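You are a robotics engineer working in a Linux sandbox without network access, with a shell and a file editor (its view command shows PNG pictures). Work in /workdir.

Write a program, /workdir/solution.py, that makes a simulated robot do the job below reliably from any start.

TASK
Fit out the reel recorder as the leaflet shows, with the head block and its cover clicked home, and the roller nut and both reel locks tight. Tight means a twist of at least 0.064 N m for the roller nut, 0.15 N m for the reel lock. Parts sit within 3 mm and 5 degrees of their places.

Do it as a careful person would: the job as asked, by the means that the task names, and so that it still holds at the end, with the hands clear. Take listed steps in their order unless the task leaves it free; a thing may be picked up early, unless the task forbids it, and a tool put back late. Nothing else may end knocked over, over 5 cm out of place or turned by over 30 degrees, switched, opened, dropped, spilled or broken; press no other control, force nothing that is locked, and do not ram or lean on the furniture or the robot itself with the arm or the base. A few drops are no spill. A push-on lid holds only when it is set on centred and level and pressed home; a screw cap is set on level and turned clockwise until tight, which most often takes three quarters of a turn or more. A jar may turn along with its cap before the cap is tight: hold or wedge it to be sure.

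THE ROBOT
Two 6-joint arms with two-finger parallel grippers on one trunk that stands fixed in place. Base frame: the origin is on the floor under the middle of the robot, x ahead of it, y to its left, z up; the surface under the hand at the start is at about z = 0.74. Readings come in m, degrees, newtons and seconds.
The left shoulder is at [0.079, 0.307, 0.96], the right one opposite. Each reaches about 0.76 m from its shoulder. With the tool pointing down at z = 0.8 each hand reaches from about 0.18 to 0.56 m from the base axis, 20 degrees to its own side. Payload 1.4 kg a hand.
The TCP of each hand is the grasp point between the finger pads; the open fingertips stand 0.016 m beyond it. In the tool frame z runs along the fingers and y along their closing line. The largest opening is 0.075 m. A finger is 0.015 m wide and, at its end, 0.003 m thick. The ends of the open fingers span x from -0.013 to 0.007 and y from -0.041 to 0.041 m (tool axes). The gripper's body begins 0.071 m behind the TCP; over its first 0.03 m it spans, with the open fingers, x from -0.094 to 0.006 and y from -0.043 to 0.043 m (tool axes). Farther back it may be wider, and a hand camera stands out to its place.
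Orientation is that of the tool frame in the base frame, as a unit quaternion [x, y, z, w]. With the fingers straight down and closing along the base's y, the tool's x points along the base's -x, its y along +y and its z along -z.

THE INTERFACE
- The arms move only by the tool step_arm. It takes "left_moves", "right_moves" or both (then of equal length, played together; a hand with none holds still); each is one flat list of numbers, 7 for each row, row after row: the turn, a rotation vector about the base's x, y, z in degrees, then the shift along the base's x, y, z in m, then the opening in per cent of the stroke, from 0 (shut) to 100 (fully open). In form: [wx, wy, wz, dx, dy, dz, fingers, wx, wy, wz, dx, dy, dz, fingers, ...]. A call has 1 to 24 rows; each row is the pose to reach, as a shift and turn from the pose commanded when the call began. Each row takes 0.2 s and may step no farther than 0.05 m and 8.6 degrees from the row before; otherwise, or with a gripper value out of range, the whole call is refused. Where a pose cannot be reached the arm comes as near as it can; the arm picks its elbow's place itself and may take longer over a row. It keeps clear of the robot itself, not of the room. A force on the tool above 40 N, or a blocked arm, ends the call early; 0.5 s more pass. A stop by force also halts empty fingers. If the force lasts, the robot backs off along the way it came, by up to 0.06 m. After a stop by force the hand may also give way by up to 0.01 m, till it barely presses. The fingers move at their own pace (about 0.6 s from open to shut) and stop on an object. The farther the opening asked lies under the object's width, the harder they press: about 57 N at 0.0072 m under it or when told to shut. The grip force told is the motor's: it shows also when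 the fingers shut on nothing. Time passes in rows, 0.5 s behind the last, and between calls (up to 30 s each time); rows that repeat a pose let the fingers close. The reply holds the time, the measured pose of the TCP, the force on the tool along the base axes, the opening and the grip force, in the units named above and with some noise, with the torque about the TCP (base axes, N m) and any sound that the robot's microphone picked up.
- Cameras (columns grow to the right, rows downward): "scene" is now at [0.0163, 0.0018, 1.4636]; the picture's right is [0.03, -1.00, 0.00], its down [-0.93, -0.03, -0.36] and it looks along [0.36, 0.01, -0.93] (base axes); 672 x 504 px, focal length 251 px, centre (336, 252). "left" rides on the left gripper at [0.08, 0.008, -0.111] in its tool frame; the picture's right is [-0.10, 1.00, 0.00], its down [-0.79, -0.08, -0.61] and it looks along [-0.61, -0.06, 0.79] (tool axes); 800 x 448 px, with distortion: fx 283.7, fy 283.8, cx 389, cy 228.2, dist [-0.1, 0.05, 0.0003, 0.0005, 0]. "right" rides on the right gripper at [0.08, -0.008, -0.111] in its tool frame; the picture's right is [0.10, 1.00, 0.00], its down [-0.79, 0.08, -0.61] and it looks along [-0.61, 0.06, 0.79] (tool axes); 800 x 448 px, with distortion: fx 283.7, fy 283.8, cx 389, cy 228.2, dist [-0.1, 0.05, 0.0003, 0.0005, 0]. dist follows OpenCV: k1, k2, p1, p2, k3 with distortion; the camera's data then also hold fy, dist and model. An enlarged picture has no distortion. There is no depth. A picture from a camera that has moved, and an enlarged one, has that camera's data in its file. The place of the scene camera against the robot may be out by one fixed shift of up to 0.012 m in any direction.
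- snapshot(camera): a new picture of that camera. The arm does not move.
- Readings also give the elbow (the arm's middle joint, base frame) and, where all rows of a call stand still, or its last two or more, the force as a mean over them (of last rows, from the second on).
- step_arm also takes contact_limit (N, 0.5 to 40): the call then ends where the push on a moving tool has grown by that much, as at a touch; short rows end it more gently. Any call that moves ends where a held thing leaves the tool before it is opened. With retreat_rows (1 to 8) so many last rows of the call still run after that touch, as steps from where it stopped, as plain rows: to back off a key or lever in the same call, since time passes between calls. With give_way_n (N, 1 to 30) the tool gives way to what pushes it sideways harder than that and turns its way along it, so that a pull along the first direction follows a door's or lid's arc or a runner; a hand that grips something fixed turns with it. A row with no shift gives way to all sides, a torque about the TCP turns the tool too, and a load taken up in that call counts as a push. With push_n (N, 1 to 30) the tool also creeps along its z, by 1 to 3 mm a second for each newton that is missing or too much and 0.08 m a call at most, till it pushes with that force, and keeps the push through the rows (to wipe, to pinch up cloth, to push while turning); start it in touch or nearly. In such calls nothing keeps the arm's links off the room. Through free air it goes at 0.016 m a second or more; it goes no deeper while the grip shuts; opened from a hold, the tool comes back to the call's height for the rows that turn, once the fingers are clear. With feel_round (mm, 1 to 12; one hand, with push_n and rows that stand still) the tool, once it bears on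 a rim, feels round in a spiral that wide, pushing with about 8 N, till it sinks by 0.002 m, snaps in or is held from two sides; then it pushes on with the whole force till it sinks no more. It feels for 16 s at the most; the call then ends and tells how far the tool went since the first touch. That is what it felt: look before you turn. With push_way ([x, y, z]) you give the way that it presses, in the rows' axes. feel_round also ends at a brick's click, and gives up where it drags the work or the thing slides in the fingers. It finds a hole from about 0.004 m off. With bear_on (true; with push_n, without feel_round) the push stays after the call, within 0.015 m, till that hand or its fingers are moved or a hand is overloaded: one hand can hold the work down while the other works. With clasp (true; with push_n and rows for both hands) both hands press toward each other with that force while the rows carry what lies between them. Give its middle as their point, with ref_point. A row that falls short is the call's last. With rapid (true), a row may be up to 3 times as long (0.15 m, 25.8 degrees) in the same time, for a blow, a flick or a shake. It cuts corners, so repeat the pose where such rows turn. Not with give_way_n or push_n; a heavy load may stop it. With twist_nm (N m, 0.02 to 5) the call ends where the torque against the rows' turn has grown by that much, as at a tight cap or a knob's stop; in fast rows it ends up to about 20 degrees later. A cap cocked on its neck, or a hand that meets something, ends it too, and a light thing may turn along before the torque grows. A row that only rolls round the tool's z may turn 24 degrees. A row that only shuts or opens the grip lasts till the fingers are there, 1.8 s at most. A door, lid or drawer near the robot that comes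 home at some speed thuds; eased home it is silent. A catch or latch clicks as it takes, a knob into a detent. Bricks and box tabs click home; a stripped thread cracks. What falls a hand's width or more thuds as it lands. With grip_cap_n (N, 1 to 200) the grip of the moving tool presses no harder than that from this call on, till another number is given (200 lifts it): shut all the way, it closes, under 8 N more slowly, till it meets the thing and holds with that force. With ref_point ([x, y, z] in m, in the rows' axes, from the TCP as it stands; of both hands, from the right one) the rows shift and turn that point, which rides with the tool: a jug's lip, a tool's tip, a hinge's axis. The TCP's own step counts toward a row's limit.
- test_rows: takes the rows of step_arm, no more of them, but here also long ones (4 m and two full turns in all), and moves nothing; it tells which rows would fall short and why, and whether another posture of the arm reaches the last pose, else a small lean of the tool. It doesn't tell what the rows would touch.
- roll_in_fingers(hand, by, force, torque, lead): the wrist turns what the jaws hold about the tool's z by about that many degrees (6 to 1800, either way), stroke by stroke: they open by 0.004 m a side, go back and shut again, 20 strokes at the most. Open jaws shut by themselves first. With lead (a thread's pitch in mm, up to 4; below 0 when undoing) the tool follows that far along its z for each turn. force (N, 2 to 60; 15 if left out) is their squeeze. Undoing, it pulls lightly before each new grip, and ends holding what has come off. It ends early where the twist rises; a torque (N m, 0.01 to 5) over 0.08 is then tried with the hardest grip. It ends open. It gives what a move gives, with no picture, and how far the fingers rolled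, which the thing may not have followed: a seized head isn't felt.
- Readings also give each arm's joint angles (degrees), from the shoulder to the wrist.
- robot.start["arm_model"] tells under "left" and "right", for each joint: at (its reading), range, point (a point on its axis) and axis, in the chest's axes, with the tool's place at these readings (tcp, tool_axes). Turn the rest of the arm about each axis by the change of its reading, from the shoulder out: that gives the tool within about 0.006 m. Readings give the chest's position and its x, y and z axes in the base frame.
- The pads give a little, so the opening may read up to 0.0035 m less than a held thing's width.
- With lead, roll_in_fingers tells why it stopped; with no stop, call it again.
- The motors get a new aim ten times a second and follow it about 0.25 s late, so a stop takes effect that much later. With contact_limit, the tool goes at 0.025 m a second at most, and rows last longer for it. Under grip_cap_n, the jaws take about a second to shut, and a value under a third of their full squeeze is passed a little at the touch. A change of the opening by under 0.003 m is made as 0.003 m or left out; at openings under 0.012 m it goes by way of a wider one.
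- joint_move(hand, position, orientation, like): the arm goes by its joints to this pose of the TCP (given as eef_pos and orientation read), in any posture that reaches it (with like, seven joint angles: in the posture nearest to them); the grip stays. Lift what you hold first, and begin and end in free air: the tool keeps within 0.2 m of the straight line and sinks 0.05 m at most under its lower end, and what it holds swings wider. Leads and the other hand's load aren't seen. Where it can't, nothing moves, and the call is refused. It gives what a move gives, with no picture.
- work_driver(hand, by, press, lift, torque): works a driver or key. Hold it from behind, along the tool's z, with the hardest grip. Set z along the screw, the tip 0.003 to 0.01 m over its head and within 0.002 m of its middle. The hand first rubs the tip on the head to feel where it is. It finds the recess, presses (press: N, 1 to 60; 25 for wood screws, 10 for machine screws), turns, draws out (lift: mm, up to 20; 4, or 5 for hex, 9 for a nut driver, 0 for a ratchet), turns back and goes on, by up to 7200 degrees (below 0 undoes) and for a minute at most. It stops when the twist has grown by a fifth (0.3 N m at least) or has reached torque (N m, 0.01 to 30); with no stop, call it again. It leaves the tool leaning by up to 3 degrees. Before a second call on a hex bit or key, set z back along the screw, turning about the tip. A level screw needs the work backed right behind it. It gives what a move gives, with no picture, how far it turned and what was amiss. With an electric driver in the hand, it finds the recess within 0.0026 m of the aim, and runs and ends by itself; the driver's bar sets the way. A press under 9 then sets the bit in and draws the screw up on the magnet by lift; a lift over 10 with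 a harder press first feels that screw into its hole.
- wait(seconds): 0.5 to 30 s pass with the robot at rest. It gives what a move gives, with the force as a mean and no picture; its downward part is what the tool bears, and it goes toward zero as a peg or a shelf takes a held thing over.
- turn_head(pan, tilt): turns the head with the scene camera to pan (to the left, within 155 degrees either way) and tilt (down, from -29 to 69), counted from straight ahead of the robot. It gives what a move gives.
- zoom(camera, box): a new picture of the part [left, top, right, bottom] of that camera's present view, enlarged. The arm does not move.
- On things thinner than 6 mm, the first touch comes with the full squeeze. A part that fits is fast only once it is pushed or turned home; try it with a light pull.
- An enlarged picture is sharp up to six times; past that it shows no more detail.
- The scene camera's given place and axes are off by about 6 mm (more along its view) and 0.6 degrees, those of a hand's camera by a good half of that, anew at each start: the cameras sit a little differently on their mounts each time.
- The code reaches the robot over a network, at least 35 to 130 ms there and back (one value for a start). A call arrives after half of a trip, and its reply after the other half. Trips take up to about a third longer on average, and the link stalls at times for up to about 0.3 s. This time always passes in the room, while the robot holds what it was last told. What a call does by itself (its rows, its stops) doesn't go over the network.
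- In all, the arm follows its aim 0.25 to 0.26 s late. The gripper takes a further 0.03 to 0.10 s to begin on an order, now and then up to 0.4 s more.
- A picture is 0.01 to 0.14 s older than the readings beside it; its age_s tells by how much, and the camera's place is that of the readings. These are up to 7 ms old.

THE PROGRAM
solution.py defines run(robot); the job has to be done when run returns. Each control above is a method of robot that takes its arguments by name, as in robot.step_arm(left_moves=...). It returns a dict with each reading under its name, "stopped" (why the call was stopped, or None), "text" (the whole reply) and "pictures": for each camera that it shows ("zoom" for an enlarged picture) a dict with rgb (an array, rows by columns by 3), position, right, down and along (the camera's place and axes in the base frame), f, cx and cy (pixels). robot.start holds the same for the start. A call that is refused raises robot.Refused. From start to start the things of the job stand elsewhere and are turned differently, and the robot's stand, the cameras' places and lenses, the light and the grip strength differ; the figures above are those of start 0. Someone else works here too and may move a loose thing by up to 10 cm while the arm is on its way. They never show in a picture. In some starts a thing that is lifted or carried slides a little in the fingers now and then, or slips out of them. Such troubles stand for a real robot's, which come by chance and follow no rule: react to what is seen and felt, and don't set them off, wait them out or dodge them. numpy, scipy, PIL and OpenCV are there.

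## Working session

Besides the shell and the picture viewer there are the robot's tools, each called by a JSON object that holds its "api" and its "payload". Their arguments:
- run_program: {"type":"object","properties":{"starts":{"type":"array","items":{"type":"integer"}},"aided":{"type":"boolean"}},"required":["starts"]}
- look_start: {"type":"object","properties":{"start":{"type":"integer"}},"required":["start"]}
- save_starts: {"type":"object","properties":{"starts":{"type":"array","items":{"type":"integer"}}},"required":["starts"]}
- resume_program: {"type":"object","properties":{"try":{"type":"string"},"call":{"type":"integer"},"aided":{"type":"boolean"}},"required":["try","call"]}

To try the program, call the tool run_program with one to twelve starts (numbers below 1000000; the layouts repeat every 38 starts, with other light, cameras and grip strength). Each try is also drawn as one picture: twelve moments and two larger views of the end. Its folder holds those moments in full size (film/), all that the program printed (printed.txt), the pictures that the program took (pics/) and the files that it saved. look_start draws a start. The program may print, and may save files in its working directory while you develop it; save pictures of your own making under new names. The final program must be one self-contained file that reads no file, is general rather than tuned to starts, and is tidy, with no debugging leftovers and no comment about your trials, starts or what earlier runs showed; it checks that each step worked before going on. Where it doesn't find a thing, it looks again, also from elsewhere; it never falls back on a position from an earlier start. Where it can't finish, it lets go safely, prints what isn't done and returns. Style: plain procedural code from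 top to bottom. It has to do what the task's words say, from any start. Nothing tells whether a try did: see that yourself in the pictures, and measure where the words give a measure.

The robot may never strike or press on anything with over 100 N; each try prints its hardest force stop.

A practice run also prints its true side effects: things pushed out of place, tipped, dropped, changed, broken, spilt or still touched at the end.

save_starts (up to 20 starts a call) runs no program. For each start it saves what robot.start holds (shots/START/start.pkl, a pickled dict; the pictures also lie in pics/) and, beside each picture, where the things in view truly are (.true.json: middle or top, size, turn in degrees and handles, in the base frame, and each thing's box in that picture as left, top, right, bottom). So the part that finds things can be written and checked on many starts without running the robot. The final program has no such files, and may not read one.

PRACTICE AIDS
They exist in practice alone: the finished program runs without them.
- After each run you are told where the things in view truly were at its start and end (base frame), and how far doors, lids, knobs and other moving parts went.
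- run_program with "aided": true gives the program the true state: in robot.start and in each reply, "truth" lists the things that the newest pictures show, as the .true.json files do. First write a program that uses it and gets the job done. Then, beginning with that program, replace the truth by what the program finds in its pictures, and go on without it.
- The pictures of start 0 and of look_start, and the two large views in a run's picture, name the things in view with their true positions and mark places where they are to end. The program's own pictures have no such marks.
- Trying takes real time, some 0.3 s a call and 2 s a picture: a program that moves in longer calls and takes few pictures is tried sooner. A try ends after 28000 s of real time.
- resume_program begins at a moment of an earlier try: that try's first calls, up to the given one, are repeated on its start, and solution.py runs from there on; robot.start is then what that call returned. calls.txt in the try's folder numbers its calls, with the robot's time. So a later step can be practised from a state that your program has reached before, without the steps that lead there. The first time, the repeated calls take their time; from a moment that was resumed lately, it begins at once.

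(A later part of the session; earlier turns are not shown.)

```bash
cd /workdir && cat src/g_planning.py src/h_survey.py
```

```text
# ---------------------------------------------------------------- keeping clear of things

def box_points(low, high, spacing):
    """Points on the faces of a box (mm)."""
    ticks = [np.linspace(a, b, max(2, math.ceil((b - a) / spacing) + 1)) for a, b in zip(low, high)]
    points = np.stack(np.meshgrid(*ticks), -1).reshape(-1, 3)
    return points[((points == low) | (points == high)).any(1)] * MM


BODY_POINTS = np.vstack([box_points((-96, -56, -120), (10, 56, -69), 40), box_points((60, -28, -142), (108, 28, -88), 30),
                         box_points((-84, -40, -280), (-4, 40, -160), 80)])
SIGHT_POINTS = np.array([(28, 0, -39), (44, 0, -61), (60, 0, -83)]) * MM


def finger_points(opening):
    levels = np.array(FINGER[::-1], float)
    points = []
    for z in (15, 7, -1, -10, -20, -32, -50):
        front, back, thick = (np.interp(z, levels[:, 0], levels[:, column]) for column in (1, 2, 3))
        for x, out in ((front, 0), (back, 0), ((front + back) / 2, 0), (front, thick), (back, thick)):
            points += [(x, side * (opening / MM / 2 + out), z) for side in (-1, 1)]
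    return np.array(points) * MM


def obstacle(pose, half_x, half_y, height, rounded=False):
    return inv(pose @ shift(0, 0, height / 2)), np.array([half_x, half_y, height / 2]), rounded


def obstacles(job, but=None):
    if job.recorder is None or job.leaflet is None:
        return []
    found = [obstacle(shift(0.035, 0, job.table), 0.11, 0.4, 0.183),  # the plate that the arms stand on
             obstacle(job.recorder @ shift(0, -0.002, -DECK_HEIGHT), 0.153, 0.115, DECK_HEIGHT),
             obstacle(job.leaflet @ turn("x", -LEAFLET_LEAN) @ shift(0, 0.025, -0.01), 0.218, 0.031, 0.325),
             obstacle(job.leaflet @ shift(0, 0.13, 0), 0.215, 0.07, 0.2)]
    found += [obstacle(job.recorder @ shift(x * MM, y * MM, 0), radius * MM, radius * MM, top * MM, True) for x, y, radius, top in POSTS]
    for part in job.parts:
        pose, spare = (job.recorder @ part.seat, 0.0) if part.seated else (part.pose, 0.004)
        if part is not but and pose is not None:
            found.append(obstacle(pose, *part.kind.half + spare, part.kind.height, part.kind.round))
    return found


def clearance(points, things):
    """The least distance from each set of points to any obstacle, up to 0.03 m."""
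    least = np.full(points.shape[:-2], 0.03)
    low, high = points.min(-2), points.max(-2)
    for into, half, rounded in things:
        middle = -into[:3, 3] @ into[:3, :3]
        near = norm(np.clip(middle, low, high) - middle, axis=-1) < norm(half) + 0.03
        local = np.abs(apply(into, points[near]))
        if rounded:
            local[..., 0], local[..., 1] = np.hypot(local[..., 0], local[..., 1]), 0
        over = local - half
        distance = norm(np.maximum(over, 0), axis=-1) + np.minimum(over.max(-1), 0)
        least[near] = np.minimum(least[near], distance.min(-1, initial=0.03))
    return least


def carried(poses, points):
    return points @ np.swapaxes(poses[..., :3, :3], -1, -2) + poses[..., None, :3, 3]


def joint_room(arm, angles):
    """How far each set of angles is from the nearest limit or from a straight elbow."""
    room = np.minimum(angles - arm.limits[0], arm.limits[1] - angles).min(-1)
    return np.minimum(room, np.minimum(angles[..., 2], (angles + arm.offsets)[..., 2]) - LEAST_BEND)


def pose_costs(job, arm, poses, opening, things, rise):
    """How awkward it is to bring the tool down to each of these poses from so much higher."""
    angles = angles_for(arm, poses)
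    room = np.minimum(joint_room(arm, angles), joint_room(arm, angles_for(arm, shift(0, 0, rise) @ poses)))
    costs = np.where(room > 3 * DEG, 3 * np.exp(-room / (10 * DEG)) + 0.3 * angles[..., 5] ** 2 + 2 * angles[..., 4] ** 2, np.inf)
    fine = np.isfinite(costs)
    body = carried(poses[fine], np.vstack([BODY_POINTS, SIGHT_POINTS]))
    body_room = np.minimum(clearance(body, things), body[..., 2].min(-1, initial=9) - job.table) - 0.002
    room = np.minimum(clearance(carried(poses[fine], finger_points(opening)), things) + 0.004, body_room / 2 + 0.002)
    costs[fine] += np.where(room > 0.004, 8 * np.exp(-(room - 0.004) / 0.003), 30 + (0.004 - room) * 3000)
    for eye in job.poor_views:
        costs += 5 * np.exp(-(norm((poses @ arm.mount)[..., :3, 3] - eye, axis=-1) / 0.05) ** 2)
    return costs


# ---------------------------------------------------------------- choosing how to hold a part

def hold_pose(kind, heading_angle, pitch):
    """The tool in a part's frame: the closing line level, the finger tips just above the part's foot."""
    tool = turn("z", heading_angle - math.pi / 2) @ turn("y", math.pi - pitch)
    tips = apply(tool, [(x * MM, 0, z * MM) for z, front, back, _ in FINGER[:2] for x in (front, back)])
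    pinch = apply(tool, [-1.5 * MM, 0, 9 * MM])
    return shift(-pinch[0], -pinch[1], kind.low - tips[:, 2].min()) @ tool


def holds_of(kind):
    turns = (0, math.pi) if kind.period > math.pi else (0,)
    sways = (0, -15 * DEG, 15 * DEG) if kind.half[0] > 0.05 else (0,)
    return [SimpleNamespace(tool=hold_pose(kind, angle + extra + sway, pitch), width=width, pitch=pitch, slack=(1.5 if kind.period else 8) * DEG,
                            opening=min(STROKE, width + 0.018), cost=5 * pitch + 4 * pitch ** 2 + abs(sway) + 10 * width)
            for angle, width in kind.grips for extra in turns for sway in sways for pitch in np.arange(0, 55, 6) * DEG]


def look_alikes(pose, period):
    return pose @ axis_turns(2, np.arange(0, 2 * math.pi - 0.01, period or 15 * DEG))


def hold_costs(job, part, holds, poses, rise):
    """Costs by arm, hold and part pose."""
    things = obstacles(job, part)
    return np.array([[pose_costs(job, arm, poses @ hold.tool, hold.opening, things, rise) for hold in holds] for arm in job.arms])


def seat_options(job, part):
    """The poses in which a part may go onto its seat, and a cost for those that differ from the leaflet's."""
    poses = look_alikes(job.recorder @ part.seat, 0 if part.kind.round else part.kind.period)
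    period = part.kind.period or 1e-9
    return poses, np.array([4.0 * (abs(wrap(heading(inv(poses[0]) @ pose), period)) > 0.01) for pose in poses])


def free_spots(job, part):
    """Clear places on the table, amid the things that stood on it at the start."""
    ticks = np.arange(-0.4, 0.41, 0.035)
    spots = np.stack(np.meshgrid(ticks, ticks), -1).reshape(-1, 2) + job.recorder[:2, 3]
    spots = spots[(spots @ job.ground[:, :2].T + job.ground[:, 2]).max(1) < 0.01]
    poses = np.array([upright(x, y, job.table) for x, y in spots])
    radius = part.kind.half.max() / MM
    rings = np.vstack([circle(0, 0, radius * share, 8, 16) for share in (0.1, 0.55, 1)]) * MM
    poses = poses[clearance(carried(poses, rings), obstacles(job, part)) > 0.02]
    return poses[np.argsort(norm(poses[:, :2, 3] - [0.3, 0], axis=1))[:50]]


def plan_move(job, part):
    """Chooses arm and hold; and a stop on the table where no hold reaches both part and seat well."""
    holds = holds_of(part.kind)
    own = np.array([hold.cost for hold in holds])
    lying = look_alikes(part.pose, part.kind.period)
    seats, unlike = seat_options(job, part)
    taking = hold_costs(job, part, holds, lying, 0.03)
    seating = (hold_costs(job, part, holds, seats, 0.035) + unlike).min(2) + own
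    total = taking.min(2) + seating
    side, number = np.unravel_index(total.argmin(), total.shape)
    cost, stop = total[side, number], None
    spots = free_spots(job, part) if cost > RELAY_COST + seating.min() else []
    for spot in spots:
        turned = look_alikes(spot, 30 * DEG)
        there = hold_costs(job, part, holds, turned, 0.03)
        alike = round(part.kind.period / (30 * DEG)) or 1
        there = there.reshape(*there.shape[:2], -1, alike).min(2)
        bringing = there + (taking.min(2) + own / 2)[..., None]
        relays = bringing + (there + seating[..., None]).min((0, 1)) + RELAY_COST + norm(spot[:2, 3] - part.pose[:2, 3])
        if relays.min() < cost:
            side, number, index = np.unravel_index(relays.argmin(), relays.shape)
            cost, stop = relays.min(), turned[index]
    return SimpleNamespace(arm=job.arms[side], hold=holds[number], pose=lying[taking[side, number].argmin()], stop=stop, cost=cost)


def plan_strokes(job, part):
    """Chooses arm, hold and the first and last heading for the longest strokes round a threaded post."""
    holds, headings = holds_of(part.kind), np.arange(0, 360, 5) * DEG
    poses = job.recorder @ part.seat @ axis_turns(2, headings)
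    best = None
    for arm, by_hold in zip(job.arms, hold_costs(job, part, holds, poses, 0.015)):
        for hold, costs in zip(holds, by_hold):
            rolls = angles_for(arm, poses @ hold.tool)[:, 5]
            for first in np.flatnonzero(np.isfinite(costs)):
                run = (first - np.arange(41)) % len(poses)
                smooth = np.r_[True, np.abs(np.diff(rolls[run])) < 20 * DEG].cumprod()
                spans = np.arange(41) * 5 * DEG
                total = np.maximum.accumulate(costs[run]) + hold.cost + 25 / (spans + 0.01) + 1e3 * (1 - smooth)
                if best is None or total.min() < best.cost:
                    best = SimpleNamespace(arm=arm, hold=hold, first=headings[first], span=spans[total.argmin()], cost=total.min())
    return best


# ---------------------------------------------------------------- travelling

def way_up(arm, pose, height, inward):
    """Angles that lead from a pose up to a height, and then toward the arm's own foot."""
    back = np.r_[arm.base[:2] - pose[:2, 3], 0]
    top = np.array([0, 0, max(0.0, height - pose[2, 3])])
    steps = [top * part for part in (0.25, 0.5, 0.75, 1)] + [top + back * min(inward / norm(back), 0.4)]
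    return within_reach(arm, np.array([shift(*step) @ pose for step in steps]), 2 * LEAST_BEND)


def travel(job, arm, goal):
    """Goes up, across and down to a pose, by the first way that is clear."""
    things, here, end = obstacles(job, arm.held), tool_pose(arm), within_reach(arm, goal, LEAST_BEND)
    points = np.vstack([BODY_POINTS, finger_points(arm.opening)])
    if arm.held:
        points = np.vstack([points, apply(arm.holding, box_points((*-arm.held.kind.half / MM, 0), (*arm.held.kind.half / MM, 5), 25))])
    best = None
    for height, inward in ((0, 0), (0.17, 0), (0.2, 0), (0.19, 0.06), (0.23, 0.12), (0.28, 0.18)):
        up, down = way_up(arm, here, job.table + height, inward), way_up(arm, goal, job.table + height, inward)
        path = np.vstack([up, np.linspace(up[-1], down[-1], 24), down[::-1], end])
        cloud = carried(tool_pose(arm, path), points)
        room = np.minimum(clearance(cloud, things), cloud[..., 2].min(1) - job.table)
        margin = room[5:-5].min() - min(0.025, room[0], room[-1]) if height == 0 else room[3:-4].min() - 0.02
        if best is None or margin > best[0]:
            best = margin, path
        if margin > -0.002:
            break
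    note("travel", arm.hand, height, inward, round(best[0], 3), end / DEG)  # DEV
    done = follow(job, arm, best[1], hold=2)
    if done and arm.adrift:
        take_bearings(job, arm)
        done = follow(job, arm, [end], hold=2)
    return done


def park(job, arm):
    side = 1 if arm.hand == "left" else -1
    goal = shift(*arm.base[:2], job.table + 0.25) @ turn("z", side * 75 * DEG) @ shift(0.22, 0, 0) @ turn("y", math.pi)
    if norm(gap(tool_pose(arm), goal)[:3]) > 0.04:
        travel(job, arm, goal)


def make_room(job, arm):
    for other in job.arms:
        if other is not arm:
            park(job, other)


# ---------------------------------------------------------------- finding things on the table

def recorder_body(job):
    return placed([slab(0, 0, 153, 111, -70, 1)], job.recorder, True)


def furniture(job):
    """What hides parts of the table."""
    card = LEAFLET[0].points / MM
    return (recorder_body(job) + placed(deck_shape(job), job.recorder, True)
            + placed([solid([card - [0, 3, 0], card + [0, 8, 0]])], job.leaflet, True))


def top_view(job, views, cell=0.002):
    """The table from straight above, pieced together from views taken at one place."""
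    ticks = np.meshgrid(np.arange(0.12, 0.9, cell), np.arange(-0.7, 0.84, cell), indexing="ij")
    points = np.stack([*ticks, np.full(ticks[0].shape, job.table + 0.016)], -1)
    seen = apply(inv(views[0].pose), points).astype(np.float32)
    rgb, shown = np.zeros(points.shape, np.float32), np.zeros(ticks[0].shape, bool)
    for view in views:
        spots = pixels(view, seen)
        inside = (spots > 1).all(-1) & (spots < view.size - 2).all(-1) & (norm(seen[..., :2], axis=-1) < 2 * seen[..., 2])
        rgb[inside], shown = colours_at(view.rgb, spots)[inside], shown | inside
    wood = rgb[shown & (rgb[..., 0] > 1.4 * rgb[..., 2]) & (rgb[..., 1] > 1.15 * rgb[..., 2]) & (rgb[..., 0] > 90)]
    table = np.median(wood if len(wood) else rgb.reshape(-1, 3), 0)
    return SimpleNamespace(views=views, eye=views[0].pose[:3, 3], points=points, rgb=rgb, shown=shown, cell=cell, table=table)


def patches(top, colour, radius, height, count, weight=1.0):
    """The places at this height where patches of this colour and size show best."""
    match = (likeness(top.rgb, top.table, colour) * top.shown).astype(np.float32)
    sigma = radius / top.cell
    score = (cv2.GaussianBlur(match, (0, 0), 0.6 * sigma) - cv2.GaussianBlur(match, (0, 0), 1.2 * sigma)) * weight
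    peaks = np.flatnonzero((score >= cv2.dilate(score, np.ones((2 * int(sigma) + 1,) * 2, np.uint8))) & (score > 0.02))
    rays = top.points.reshape(-1, 3)[peaks[np.argsort(-score.ravel()[peaks])[:count]]] - top.eye
    return top.eye + rays * ((height - top.eye[2]) / rays[:, 2:])


def sharpest(views, place):
    """Of the enlarged views, the one that has a place nearest to its middle; else the plain one."""
    off_middle = [np.abs(pixels(view, apply(inv(view.pose), place)) / view.size - 0.5).max() for view in views[1:]]
    return views[np.argmin([0.47] + off_middle)]


def find_recorder(job, view):
    """Fits the deck where it last stood, or else to each pair of dark discs that could be its turntables."""
    shape, into = deck_shape(job), inv(view.pose)

    def best_of(seeds):
        fits = [refine([view], shape, seed, [0.01, 0.01, 0.008, 0.01, 0.01, 0.05], (), (6, 4, 3, 2.5, 2, 1.5, 1)) for seed in seeds]
        note("recorder", [round(fit.share, 2) for fit in fits])  # DEV
        return max((fit for fit in fits if fit.share > 0.6), key=lambda fit: fit.share, default=None)

    if job.recorder is not None:
        guess = into @ job.recorder
        best = best_of([guess]) or best_of(scan(view, shape, guess, 0.12, 0.004, np.arange(-30, 31, 3) * DEG, keep=6))
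    else:
        discs = patches(top_view(job, [view]), BLACK, 0.028, job.table + DECK_HEIGHT + 0.006, 14)[:, :2]
        best = best_of(into @ upright(*(one + two) / 2, job.table + DECK_HEIGHT, math.atan2(*(two - one)[::-1])) @ shift(0, -0.043, 0)
                       for one, two in itertools.permutations(discs, 2) if abs(norm(two - one) - 0.154) < 0.012)
    return best and view.pose @ best.pose


def find_leaflet(job, view):
    """The card that leans behind the recorder: the middle of its lower edge."""
    into = inv(view.pose)
    guess = into @ upright(job.recorder[0, 3] + 0.24, job.recorder[1, 3], job.table, -90 * DEG)
    fits = [refine([view], LEAFLET, seed, [0.02, 0.02, 0.003, 0.01, 0.005, 0.06], placed(recorder_body(job), into), (6, 4, 3, 2, 1.5))
            for seed in scan(view, LEAFLET, guess, 0.24, 0.008, np.arange(-12, 13, 3) * DEG, keep=6)]
    best = max(fits, key=lambda fit: fit.share)
    note("leaflet", [round(fit.share, 2) for fit in fits])  # DEV
    pose = view.pose @ best.pose
    return upright(*pose[:2, 3], job.table, heading(pose)) if best.share > 0.45 else None


def find_parts(job, top, kind, blockers=()):
    """What may be parts of one kind on the table, as (sureness, kind, pose)."""
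    radius, into = math.sqrt(kind.half.prod()), inv(top.views[0].pose)
    blockers = placed(furniture(job), into) + list(blockers)
    bare = cv2.GaussianBlur((likeness(top.rgb, top.table, WOOD) > 0.2).astype(np.float32), (0, 0), (radius + 0.01) / top.cell)
    places = patches(top, kind.colour, radius, job.table + kind.height, 14, bare)
    found = []
    for place in places[~covered(apply(into, places), np.zeros(3), blockers)][:5]:
        view, yaws = sharpest(top.views, place), np.arange(0, kind.period or 1e-9, 6 * DEG)
        fit = fit_part(view, kind, into @ upright(*place[:2], job.table), [0.01, 0.01, 0.004, 0.01, 0.01, 0.06], blockers, 0.004 + radius / 2, yaws)
        match = likeness(top_colour(view, kind, fit.pose), top.table, kind.colour)
        pose = view.pose @ fit.pose
        ray = pose[:3, 3] - top.eye
        foot = top.eye + ray * (job.table - top.eye[2]) / ray[2]
        found.append((fit.share * match ** 0.25 * min(1, fit.count / 25), kind, upright(*foot, heading(pose))))
    return found


def assign(job, top, parts, blockers=()):
    """Gives each of these parts the surest find of its kind that lies on no other part."""
    finds = [find for name in {part.name for part in parts} for find in find_parts(job, top, KINDS[name], blockers)]
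    for part in parts:
        part.pose = None
    for sureness, kind, pose in sorted(finds, key=lambda find: -find[0]):
        taken = any(norm((other.pose - pose)[:2, 3]) < 0.8 * (other.kind.half.min() + kind.half.min())
                    for other in job.parts if other.pose is not None and not other.seated)
        part = next((part for part in parts if part.kind is kind and part.pose is None), None)
        if part and sureness > 0.5 and not taken:
            part.pose = pose
            note("found", part.name, round(sureness, 2), tw(pose)[[0, 1, 5]])  # DEV


def scene_view(job):
    """A picture from the head, with both arms out of the way."""
    for arm in job.arms:
        park(job, arm)
    view = prepare(job.robot.snapshot(camera="scene")["pictures"]["scene"])
    view.pose = job.scene_fix @ view.pose
    return view


def aim_head(job, pan, tilt):
    take_readings(job, job.robot.turn_head(pan=pan, tilt=tilt))


def survey_furniture(job):
    """Finds the recorder and the leaflet."""
    for pose in HEAD_POSES:
        aim_head(job, *pose)
        view = scene_view(job)
        seen = find_recorder(job, view)
        if seen is not None:
            job.recorder = upright(*seen[:2, 3], job.table + DECK_HEIGHT, heading(seen))
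            level = shift(0, 0, job.recorder[2, 3] - seen[2, 3])
            job.scene_fix, view.pose = level @ job.scene_fix, level @ view.pose
            job.leaflet = find_leaflet(job, view)
            if job.leaflet is not None:
                return True
    return False


def survey_parts(job, parts):
    view = scene_view(job)
    tiles = [enlarge(job, "scene", view, rectangle(x, y, 0.125, 0.19, job.table)) for x in (0.26, 0.48, 0.7) for y in (-0.44, -0.1, 0.24, 0.58)]
    assign(job, top_view(job, [view] + tiles), parts)


def loose_parts(job):
    return [part for part in job.parts if not part.seated and all(arm.held is not part for arm in job.arms)]


def lookout(job, arm, bearing_angle, distance, height, roll=0.0, pitch=0.0):
    """A picture from a hand that is held this far out from its arm's foot."""
    make_room(job, arm)
    travel(job, arm, upright(*arm.base[:2], job.table + height, bearing_angle) @ shift(distance, 0, 0) @ turn("z", roll) @ turn("y", math.pi - pitch))
    rest(job)
    return look(job, arm)


def find_again(job, part):
    """Looks over the whole table for all loose parts; then with the hands' cameras, also behind the recorder."""
    survey_parts(job, loose_parts(job))
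    for arm, angle in itertools.product(job.arms, (0, 25, 50, -30)):
        if part.pose is None:
            view = lookout(job, arm, angle * DEG * (1 if arm.hand == "right" else -1), 0.43, 0.22, pitch=10 * DEG)
            assign(job, top_view(job, [view]), [other for other in loose_parts(job) if other.pose is None], view.hand)
    return part.pose is not None


def calibrate_arms(job):
    """Shows the deck to each hand from several sides; all that the head has seen then moves with the recorder."""
    before = job.recorder
    job.surveyed, job.sightings, job.calibration[:3] = np.array([*before[:2, 3], heading(before)]), [], 0
    for arm in job.arms:
        toward = job.recorder[:2, 3] - arm.base[:2]
        for nearer, roll, pitch in ((0, 0, 0), (0.06, 60, 0), (0, -50, 10), (0.03, 0, 25), (0.08, 0, 10), (0.03, 30, 10), (0.03, -25, 0)):
            if sum(sighting[0] is arm for sighting in job.sightings) < 4:
                view = lookout(job, arm, math.atan2(toward[1], toward[0]), min(norm(toward) - 0.03, 0.42) - nearer, 0.18, roll * DEG, pitch * DEG)
                if arm.mount_share < 0.9 and not arm.held:
                    fit_mount(arm, view)
                    view.pose = tool_pose(arm) @ arm.mount
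                fit = sight_deck(job, view, 0.035, held_blockers(arm))
                if fit:
                    calibrate(job, arm, view, fit)
        note("CALIB", arm.hand, arm.offsets / DEG, arm.sag * 1000, round(arm.mount_share, 2), tw(job.recorder))  # DEV
    change = job.recorder @ inv(before)
    job.scene_fix, job.leaflet = change @ job.scene_fix, change @ job.leaflet
    return all(any(sighting[0] is arm for sighting in job.sightings) for arm in job.arms)


def follow_recorder(job):
    """Looks from the head whether the recorder has been moved, and if so measures it anew."""
    seen = find_recorder(job, scene_view(job))
    if seen is not None and (norm((seen - job.recorder)[:2, 3]) > 0.006 or abs(wrap(heading(seen) - heading(job.recorder))) > 2 * DEG):
        job.recorder = upright(*seen[:2, 3], job.table + DECK_HEIGHT, heading(seen))
        calibrate_arms(job)
```

```bash
cd /workdir && cat src/i_handling.py src/j_job.py; cat devlib.txt build.py
```

```text
# ---------------------------------------------------------------- taking a part up and setting it down

def held_blockers(arm):
    return placed(plain_shape(arm.held.kind), inv(arm.mount) @ arm.holding, True) if arm.held else []


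def see_lying(job, arm, part, reach):
    """Measures a part on the table from the hand above it."""
    kind, view = part.kind, look(job, arm)
    close = enlarge(job, arm.hand, view, apply(part.pose, box_corners(kind, reach + 0.004)))
    blockers, guess = view.hand + placed(furniture(job), inv(view.pose)), inv(view.pose) @ part.pose
    yaws = np.arange(-9, 10, 3) * DEG if kind.period else (0.0,)
    flips = (0, math.pi) if kind.period > math.pi else (0,)
    fits = [fit_part(close, kind, guess @ turn("z", flip), [0.01, 0.01, 0.004, 0.015, 0.015, 0.06], blockers, reach, yaws) for flip in flips]
    fit = max(fits, key=lambda each: each.share)
    match = likeness(top_colour(close, kind, fit.pose), top_view(job, [view], 0.006).table, kind.colour)
    pose = view.pose @ fit.pose
    note("  lying", part.name, [round(each.share, 2) for each in fits], fit.count, "match", round(match, 2), tw(inv(part.pose) @ pose), "z", round(pose[2, 3], 4))  # DEV
    if fit.share < (0.5 if match > 0.02 else 0.8) or abs(pose[2, 3] - job.table) > 0.012:
        return False
    part.pose = upright(*pose[:3, 3], heading(pose))
    return True


def see_held(job, arm, view):
    """Measures how the part lies in the fingers; looks farther round if it has slid."""
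    kind = arm.held.kind
    close = enlarge(job, arm.hand, view, apply(held_pose(arm), box_corners(kind, 0.008)))
    guess, spread = inv(arm.mount) @ arm.holding, [0.003] * 3 + [0.05] * 3
    fit = fit_part(close, kind, guess, spread, view.hand, 0.003)
    if fit.share < 0.7:
        for tip in (-20, -10, 0, 10, 20):
            other = fit_part(close, kind, inv(arm.mount) @ turn("y", tip * DEG) @ arm.holding, spread, view.hand, 0.01)
            fit = max(fit, other, key=lambda each: each.share - 0.05 * (each is other))
    note("  held", round(fit.share, 2), fit.count, tw(inv(guess) @ fit.pose))  # DEV
    if fit.share > 0.45:
        arm.holding = arm.mount @ fit.pose
    return fit.share > 0.45


def has_part(arm):
    """Whether the fingers are still as far apart as the part is wide."""
    return abs(arm.opening - arm.hold.width) < 0.005


def take_hold(job, arm, pose, hold, force):
    """Closes the fingers on a part that stands at this pose."""
    arm.hold = hold
    straight(job, arm, pose @ hold.tool, 0.008)
    settle(job, arm, pose, inv(hold.tool), (0.0015, 0.0018, 1.5 * DEG, hold.slack), tries=3)
    arm.holding = inv(hold.tool)
    arm.holding[[0, 2], 3] = (inv(tool_pose(arm)) @ pose)[[0, 2], 3]
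    grip(job, arm, 0, grip_cap_n=force)
    trace(job, arm, "gripped")  # DEV
    return has_part(arm)


def let_go(job, arm, rise=0.035):
    arm.held = None
    grip(job, arm, max(arm.hold.opening, arm.opening + 0.008))
    straight(job, arm, shift(0, 0, rise) @ tool_pose(arm), 0.012)
    rest(job)


def pick_up(job, part, plan):
    """Takes a part from the table.  Where it is not found, or is lost, its place becomes unknown."""
    arm, hold, part.pose = plan.arm, plan.hold, plan.pose
    make_room(job, arm)
    arm.fingers = 100 * hold.opening / STROKE
    travel(job, arm, shift(0, 0, 0.05) @ part.pose @ hold.tool)
    rest(job)
    for reach in (0.02, 0.005):
        if not see_lying(job, arm, part, reach):
            job.poor_views.append((part.pose @ hold.tool @ arm.mount)[:3, 3])
            part.pose = None
            return False
        if abs(wrap(heading(part.pose) - heading(plan.pose))) > 30 * DEG:
            return False
        if reach > 0.01:
            above = shift(0, 0, part.kind.height - part.kind.low + 0.005) @ part.pose
            straight(job, arm, above @ hold.tool)
            settle(job, arm, above, inv(hold.tool), (0.002, 0.003, 1.5 * DEG, hold.slack))
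    lying, part.pose = part.pose, None
    if take_hold(job, arm, lying, hold, 30):
        arm.held = part
        straight(job, arm, shift(0, 0, 0.025) @ tool_pose(arm))
        rest(job)
        if has_part(arm) and see_held(job, arm, look(job, arm)):
            return True
        straight(job, arm, shift(0, 0, -0.025) @ tool_pose(arm))
    let_go(job, arm)
    return False


def set_down(job, arm, spot):
    """Stands the held part on the table."""
    part = arm.held
    travel(job, arm, shift(0, 0, 0.02) @ spot @ inv(arm.holding))
    rest(job)
    if has_part(arm):
        see_held(job, arm, look(job, arm))
        straight(job, arm, shift(0, 0, -0.004) @ spot @ inv(arm.holding), 0.005, down=1.5)
        part.pose = upright(*held_pose(arm)[:2, 3], job.table, heading(held_pose(arm)))
    let_go(job, arm)


# ---------------------------------------------------------------- putting a part on its pin

def press_home(job, arm, part, seat, least=14):
    """Slides the held part down its pin and presses it on, harder and harder, till it is down or clicks."""
    goal = shift(0, 0, THREAD_TURNS * part.lead) @ seat
    goal = goal @ turn("z", heading(inv(goal) @ held_pose(arm)) * part.kind.round) @ inv(arm.holding)
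    straight(job, arm, goal, 0.004, down=2)
    angles = within_reach(arm, goal, LEAST_BEND / 2)
    if part.clicks:
        arm.fingers = 0.0
        send(job, arm, [arm.aim] * 3, grip_cap_n=200)
    for force in (6,) if part.lead else (8, 14, 20, 26, 32, 38, 44):
        done = press(job, arm, angles, force)
        note("  press", force, tw(inv(goal @ arm.holding) @ held_pose(arm)), job.clicked)  # DEV
        if not done or (job.clicked if part.clicks else force >= least and (tool_pose(arm) - goal)[2, 3] < 0.002):
            break
    press(job, arm, angles, 0)
    part.clicked = part.clicked or job.clicked
    rest(job)


def see_seat(job, arm, view, seat, reach=0.0):
    """Places the seat by the deck in this picture, which also goes into the calibration if it was searched for."""
    fit = sight_deck(job, view, reach, held_blockers(arm))
    if fit and reach:
        calibrate(job, arm, view, fit)
    if fit:
        seat.pose = view.pose @ fit.pose @ seat.on_deck
    return fit is not None


def bring_over_seat(job, arm, part):
    """Carries the part to above its pin; gives its seat, turned as suits the arm, or None if the part is lost."""
    for attempt in range(2):
        poses, unlike = seat_options(job, part)
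        tools = poses @ inv(arm.holding)
        steering = 1.2 * np.cos(angles_for(arm, tools)[:, 5]) ** 2 * (not part.kind.period)
        pose = poses[np.argmin(pose_costs(job, arm, tools, arm.hold.opening, obstacles(job, part), 0.035) + unlike + steering)]
        seat = SimpleNamespace(pose=pose, on_deck=inv(job.recorder) @ pose, rise=part.pin - part.seat[2, 3])
        make_room(job, arm)
        travel(job, arm, shift(0, 0, max(part.pin, BLOCK_TOP) - part.seat[2, 3] + 0.025) @ pose @ inv(arm.holding))
        rest(job)
        view = look(job, arm)
        if not has_part(arm) or not see_held(job, arm, view):
            return None
        if see_seat(job, arm, view, seat, 0.015):
            return seat
        if attempt == 0:
            follow_recorder(job)
    return seat


def dip(job, arm, seat, aside, allowed):
    """Lines the part up by sight and lowers it onto the pin with the shoulder alone, which keeps the other joints' play out of it."""
    slope = jacobian(arm, arm.angles, held_pose(arm)[:3, 3])[:3, 1]
    slant, top = slope[:2] / slope[2], shift(aside, 0, seat.rise)
    for attempt in range(8):
        limits = (allowed * (1 + attempt / 8), 0.0017, 1.2 * DEG, arm.hold.slack / 2)
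        if not settle(job, arm, shift(*slant * HOVER, HOVER) @ seat.pose @ top, arm.holding, limits, slant, 3) and attempt:
            break
        see_seat(job, arm, look(job, arm), seat)
    note("  lined up", attempt, "roll %.0f" % (arm.angles[5] / DEG))  # DEV
    drop = (held_pose(arm) - seat.pose @ top)[2, 3] + 0.002
    follow(job, arm, [arm.angles - [0, drop / slope[2], 0, 0, 0, 0]], 0.003)
    press(job, arm, arm.angles, 4)


def see_contact(job, arm, seat):
    """Where the held part's foot is, counted from the top of the pin; None if it has slid in the fingers."""
    view, before = look(job, arm), arm.holding
    see_seat(job, arm, view, seat)
    see_held(job, arm, view)
    old, new = (apply(inv(arm.mount) @ holding, [0, 0, arm.held.kind.height]) for holding in (before, arm.holding))
    if not has_part(arm) or norm(np.cross(old, new)) / norm(old) > 0.0007:
        return None
    arm.holding = before
    note("CONTACT", arm.held.name, tw(inv(seat.pose @ shift(0, 0, seat.rise)) @ held_pose(arm)))  # DEV
    return (inv(seat.pose) @ held_pose(arm))[:3, 3] - [0, 0, seat.rise]


def lift_off(job, arm, seat, height):
    """Raises the held part straight up to this height over the top of the pin."""
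    straight(job, arm, shift(0, 0, max(0.0, (seat.pose - held_pose(arm))[2, 3] + seat.rise + height)) @ tool_pose(arm), 0.006)


def find_pin(job, arm, part, seat):
    """Gets the part started on its pin.

    One camera tells poorly how far off the held part is, so the part is first stood on the
    pin's top beside its hole: there its height, and with that its distance, is known.
    """
    dip(job, arm, seat, 0.004, 0.001)
    foot = see_contact(job, arm, seat)
    if foot is None or abs(foot[2]) > 0.005:
        return False
    ray = (held_pose(arm) - tool_pose(arm) @ arm.mount)[:3, 3]
    arm.holding = inv(tool_pose(arm)) @ shift(*-ray * foot[2] / ray[2]) @ held_pose(arm)
    for _ in range(4):
        lift_off(job, arm, seat, HOVER)
        dip(job, arm, seat, 0.0, 0.0005)
        foot = see_contact(job, arm, seat)
        if foot is not None and foot[2] > -0.002 and norm(foot[:2]) < 0.0012:
            press(job, arm, arm.angles, 20 if part.clicks else 10)
            foot = see_contact(job, arm, seat)
        if foot is None or foot[2] < -0.002:
            return foot is not None and norm(foot[:2]) < 0.003
    return False


def put_on(job, arm, part):
    """Gets the held part onto its pin and presses it down."""
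    seat = bring_over_seat(job, arm, part)
    if seat is None:
        return False
    above = shift(0, 0, max(part.pin, BLOCK_TOP) - part.seat[2, 3] + 0.008) @ seat.pose
    straight(job, arm, above @ inv(arm.holding), 0.008)
    settle(job, arm, above, arm.holding, (0.0015, 0.003, 1.5 * DEG, arm.hold.slack), tries=3)
    see_seat(job, arm, look(job, arm), seat)
    job.clicked = False
    for _ in range(4):
        straight(job, arm, seat.pose @ shift(0, 0, seat.rise + 0.007) @ inv(arm.holding), 0.005)
        if find_pin(job, arm, part, seat):
            press_home(job, arm, part, seat.pose)
            part.seat = seat.on_deck @ turn("z", heading(inv(seat.pose) @ held_pose(arm)) * part.kind.round)
            return True
        lift_off(job, arm, seat, 0.007)
        if not has_part(arm) or not see_held(job, arm, look(job, arm)):
            break
    lift_off(job, arm, seat, 0.035)
    return False


def see_fitted(job, arm, part):
    """Where a part that was let go stands against its seat, and where the seat is; None if it is not on its pin."""
    view, rise = look(job, arm), part.pin - part.seat[2, 3]
    seat = inv(view.pose) @ job.recorder @ part.seat
    part.seated = False
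    others = placed(deck_shape(job), inv(view.pose) @ job.recorder, True)
    deck = sight_deck(job, view, 0.01, placed(plain_shape(part.kind), seat @ shift(0, 0, THREAD_TURNS * part.lead / 2), True))
    seat, play = (deck.pose @ part.seat, 0.0003) if deck else (seat, 0.002)
    close = enlarge(job, arm.hand, view, apply(view.pose @ seat, box_corners(part.kind, 0.012)))
    fits = [refine([close], part.kind.shape, seat @ shift(0, 0, height), [play, play, 0.004, 0.02, 0.02, 0.1 if part.kind.period else 1e-4],
                   view.hand + others, (4, 3, 2, 1.5, 1, 0.6, 0.4)) for height in np.arange(0, rise + 0.001, 0.0025)]
    fit = max(fits, key=lambda each: each.share)
    note("FITTED", part.name, round(fit.share, 2), fit.count, tw(inv(seat) @ fit.pose), part.clicked)  # DEV
    part.seated = fit.share > 0.4
    return SimpleNamespace(seat=view.pose @ seat, height=(inv(seat) @ fit.pose)[2, 3]) if part.seated else None


def press_again(job, arm, part, seen):
    """Takes a part that is not home by the same hold, and presses it harder."""
    job.clicked = False
    if take_hold(job, arm, seen.seat @ shift(0, 0, seen.height), arm.hold, 30):
        press_home(job, arm, part, seen.seat, 26)
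    let_go(job, arm)


# ---------------------------------------------------------------- screwing

def swing(job, arm, axis, tool, first, last, drop=0.0, **options):
    """Turns the tool round an upright axis from one heading to another."""
    shares = np.linspace(0, 1, int(abs(first - last) / (5 * DEG)) + 2)[1:]
    poses = np.array([shift(0, 0, -drop * share) @ axis @ turn("z", first + (last - first) * share) @ tool for share in shares])
    return follow(job, arm, within_reach(arm, poses, LEAST_BEND / 2), **options)


def screw_down(job, part):
    """Turns a nut down stroke by stroke, till a fresh grip cannot turn it with well over the twist asked for."""
    plan = plan_strokes(job, part)
    if plan is None:
        return False
    arm, hold, first, last = plan.arm, plan.hold, plan.first, plan.first - plan.span
    note("STROKES", arm.hand, round(hold.pitch / DEG), round(plan.span / DEG), round(plan.cost, 1))  # DEV
    make_room(job, arm)
    arm.fingers = 100 * hold.opening / STROKE
    travel(job, arm, job.recorder @ part.seat @ shift(0, 0, 0.03) @ turn("z", first) @ hold.tool)
    rest(job)
    seen = see_fitted(job, arm, part)
    if seen is None:
        return False
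    turned, stalls = 0.0, 0
    while stalls < 2 and turned < (THREAD_TURNS + 2.5) * 2 * math.pi:
        axis = upright(*seen.seat[:3, 3], heading(seen.seat)) @ shift(0, 0, max(0.0, seen.height - part.lead * turned / (2 * math.pi)))
        if not take_hold(job, arm, axis @ turn("z", first), hold, 25):
            break
        begin = first + wrap(heading(inv(axis) @ tool_pose(arm) @ inv(hold.tool)) - first)
        free = swing(job, arm, axis, hold.tool, begin, last, part.lead * plan.span / (2 * math.pi), down=2, twist_nm=1.5 * part.torque)
        end = (first + last) / 2 + wrap(heading(inv(axis) @ tool_pose(arm) @ inv(hold.tool)) - (first + last) / 2)
        turned += begin - end
        stalls = 0 if free else stalls + 1 if begin - end < 20 * DEG else 1
        note("  stroke", free, "turned %.0f total %.0f" % ((begin - end) / DEG, turned / DEG), job.reply[arm.hand + "_ft_torque"], job.reply["stopped"])  # DEV
        grip(job, arm, hold.opening - 0.004)
        if stalls < 2:
            swing(job, arm, axis, hold.tool, end, first)
    let_go(job, arm)
    seen = see_fitted(job, arm, part)
    return stalls >= 2 and seen is not None and seen.height < 0.0025


# ---------------------------------------------------------------- the job

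def set_up(robot):
    job = SimpleNamespace(robot=robot, reply=robot.start, arms=[make_arm(robot.start, hand) for hand in HANDS], table=TABLE_HEIGHT,
                          recorder=None, leaflet=None, scene_fix=np.eye(4), calibration=np.zeros(21), clicked=False, poor_views=[])
    job.parts = [SimpleNamespace(name=name, kind=KINDS[name], seat=shift(*np.array(seat) * MM), pin=pin * MM, lead=lead * MM, torque=torque,
                                 clicks=name.startswith("head"), pose=None, seated=False, clicked=False, done=False)
                 for name, seat, pin, lead, torque in STEPS]
    for arm in job.arms:
        fit_mount(arm, prepare(robot.start["pictures"][arm.hand]))
    return job


def choose_twin(job, part):
    """Of two like parts, takes for this seat the one that makes both moves easier."""
    twin = next((other for other in loose_parts(job) if other is not part and other.kind is part.kind and other.pose is not None), None)
    if twin:
        before = plan_move(job, part).cost + plan_move(job, twin).cost
        part.pose, twin.pose = twin.pose, part.pose
        if plan_move(job, part).cost + plan_move(job, twin).cost > before:
            part.pose, twin.pose = twin.pose, part.pose


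def bring(job, part):
    """One go at getting a part from the table onto its pin; gives the arm that did it."""
    if part.pose is None and not find_again(job, part):
        return None
    choose_twin(job, part)
    plan = plan_move(job, part)
    note("PLAN", part.name, plan.arm.hand, round(plan.hold.pitch / DEG), round(plan.cost, 1), plan.stop is not None, "call", job.robot.n)  # DEV
    if not np.isfinite(plan.cost) or not pick_up(job, part, plan):
        return None
    if plan.stop is not None:
        set_down(job, plan.arm, plan.stop)
    elif put_on(job, plan.arm, part):
        let_go(job, plan.arm)
        return plan.arm
    else:
        put_back(job, plan.arm, plan.pose)
    return None


def put_back(job, arm, spot):
    if has_part(arm):
        set_down(job, arm, upright(*spot[:2, 3], job.table, heading(spot)))
    else:
        let_go(job, arm)


def make_fast(job, arm, part):
    """Screws a part on its pin tight, or sees to it that it is home."""
    if part.lead:
        part.seated = True
        return any(part.seated and screw_down(job, part) for _ in range(3))
    for attempt in range(3):
        seen = see_fitted(job, arm, part)
        if seen is None or seen.height < 0.0015 * (attempt + 1) and (part.clicked or not part.clicks):
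            return seen is not None
        if attempt < 2:
            press_again(job, arm, part, seen)
    return False


def install(job, part):
    for _ in range(7):
        arm = bring(job, part)
        if arm and make_fast(job, arm, part):
            return True
        if part.seated:
            break
    return False


def do_steps(job):
    if not survey_furniture(job) or not calibrate_arms(job):
        print("The recorder or its leaflet was not found.")
        return
    survey_parts(job, job.parts)
    corners = [part.pose[:2, 3] for part in job.parts if part.pose is not None]
    job.ground = ConvexHull(np.vstack(corners + [recorder_body(job)[0].points[:, :2]])).equations
    for part in job.parts:
        part.done = install(job, part)
        report(job, part)  # DEV
        if not part.done:
            return


def run(robot):
    robot = Counter(robot)  # DEV
    job = set_up(robot)
    do_steps(job)
    for arm in job.arms:
        park(job, arm)
    undone = [part.name for part in job.parts if not part.done]
    print("Not done: " + ", ".join(undone) if undone else "All parts are fitted.")

import time, pickle, os
np.set_printoptions(precision=2,suppress=True,linewidth=200)
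_LOG=[None]
def tw(M):
    t=to_twist(M); return np.r_[t[:3]*1000,t[3:]/DEG]
def note(*a):
    if os.environ.get('NOTE_STDOUT'): print(*a); return
    if _LOG[0] is None: _LOG[0]=open('log.txt','w',buffering=1)
    print(*a,file=_LOG[0])
def trace(job,arm,tag,n=0,options=None):
    r=job.reply; h=arm.hand; p=tool_pose(arm)
    extra=''
    extra=' '.join(l for l in r['text'].split('\n') if not l.startswith(('left_','right_','chest','head pan','clock','left joints','right joints','stops so')))[:420]
    note(f"[{getattr(job.robot,'n',0)} t{r['clock']:.0f} {h[0]} {tag}{n}] p {p[:3,3]*1000} lag {(arm.aim-arm.angles)/DEG} F {r[h+'_ft_force']} op {arm.opening*1000:.1f}",options or '',extra)
class Counter:
    def __init__(s,robot): s.r=robot; s.n=0; s.pics=0; s.start=robot.start; s.Refused=robot.Refused; s.truth=robot.start.get('truth')
    def __getattr__(s,name):
        f=getattr(s.r,name)
        def g(**k):
            s.n+=1; r=f(**k)
            if r.get('pictures'): s.pics+=1; note(f'  pic {s.pics} (call {s.n})',name,k)
            if r.get('truth'): s.truth=r['truth']
            return r
        return g
NAMES={'rubber pinch roller':'pinch roller','red tape reel':'red reel','empty blue reel':'blue reel'}
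def true_things(truth):
    out=[]
    for t in truth:
        n=NAMES.get(t['name'],t['name'])
        if n in KINDS:
            P=upright(*t['centre'][:2],t['foot_top_z'][0],t['yaw']*DEG)
            if n=='head block': P=P@shift(0,0.001,0)
            out.append((n,P))
    return out
def aided_job(robot,start,truth):
    job=SimpleNamespace(robot=robot,reply=start,arms=[make_arm(start,h) for h in HANDS],table=0.74,sightings=[],calibration=np.zeros(21),parts=[],clicked=False,poor_views=[],scene_fix=np.eye(4))
    rec=[t for t in truth if t['name']=='reel recorder'][0]
    job.surveyed=np.array([*rec['centre'][:2],rec['yaw']*DEG]); job.recorder=upright(*rec['centre'][:2],0.81,rec['yaw']*DEG)
    job.leaflet=upright(rec['centre'][0]+0.215,rec['centre'][1],0.74,-math.pi/2)
    T=true_things(truth)
    for name,seat,pin,lead,torque in STEPS:
        S=shift(*np.array(seat)*MM); c=[i for i,t in enumerate(T) if t[0]==name]
        P=T.pop(min(c,key=lambda i:norm((T[i][1]-job.recorder@S)[:2,3])))[1] if c else None
        job.parts.append(SimpleNamespace(name=name,kind=KINDS[name],seat=S,pin=pin*MM,lead=lead*MM,torque=torque,pose=P,seated=False,clicks=name.startswith('head'),clicked=False,done=False))
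    pts=[p.pose[:2,3] for p in job.parts if p.pose is not None]+list(apply(job.recorder,rectangle(0,0,153,112,0)*MM)[:,:2])
    job.ground=ConvexHull(pts).equations
    return job

def report(job,part):
    note('STEP',part.name,part.done,'call',job.robot.n,'t',job.reply['clock'],'cpu',round(time.process_time()))
    try: pickle.dump({k:v for k,v in vars(job).items() if k not in('robot','reply')},open(f'job_{job.robot.n}.pkl','wb'))
    except Exception as e: note('pickle',e)
import glob,sys,re
src=''.join(open(f).read() for f in sorted(glob.glob('/workdir/src/*.py')))
dev=src+open('/workdir/devlib.txt').read()
open('/workdir/core.py','w').write(dev)
mode=sys.argv[1] if len(sys.argv)>1 else ''
if mode=='dev': open('/workdir/solution.py','w').write(dev)
if mode=='final': open('/workdir/solution.py','w').write(''.join(l for l in src.splitlines(True) if not l.rstrip().endswith('# DEV')))
```

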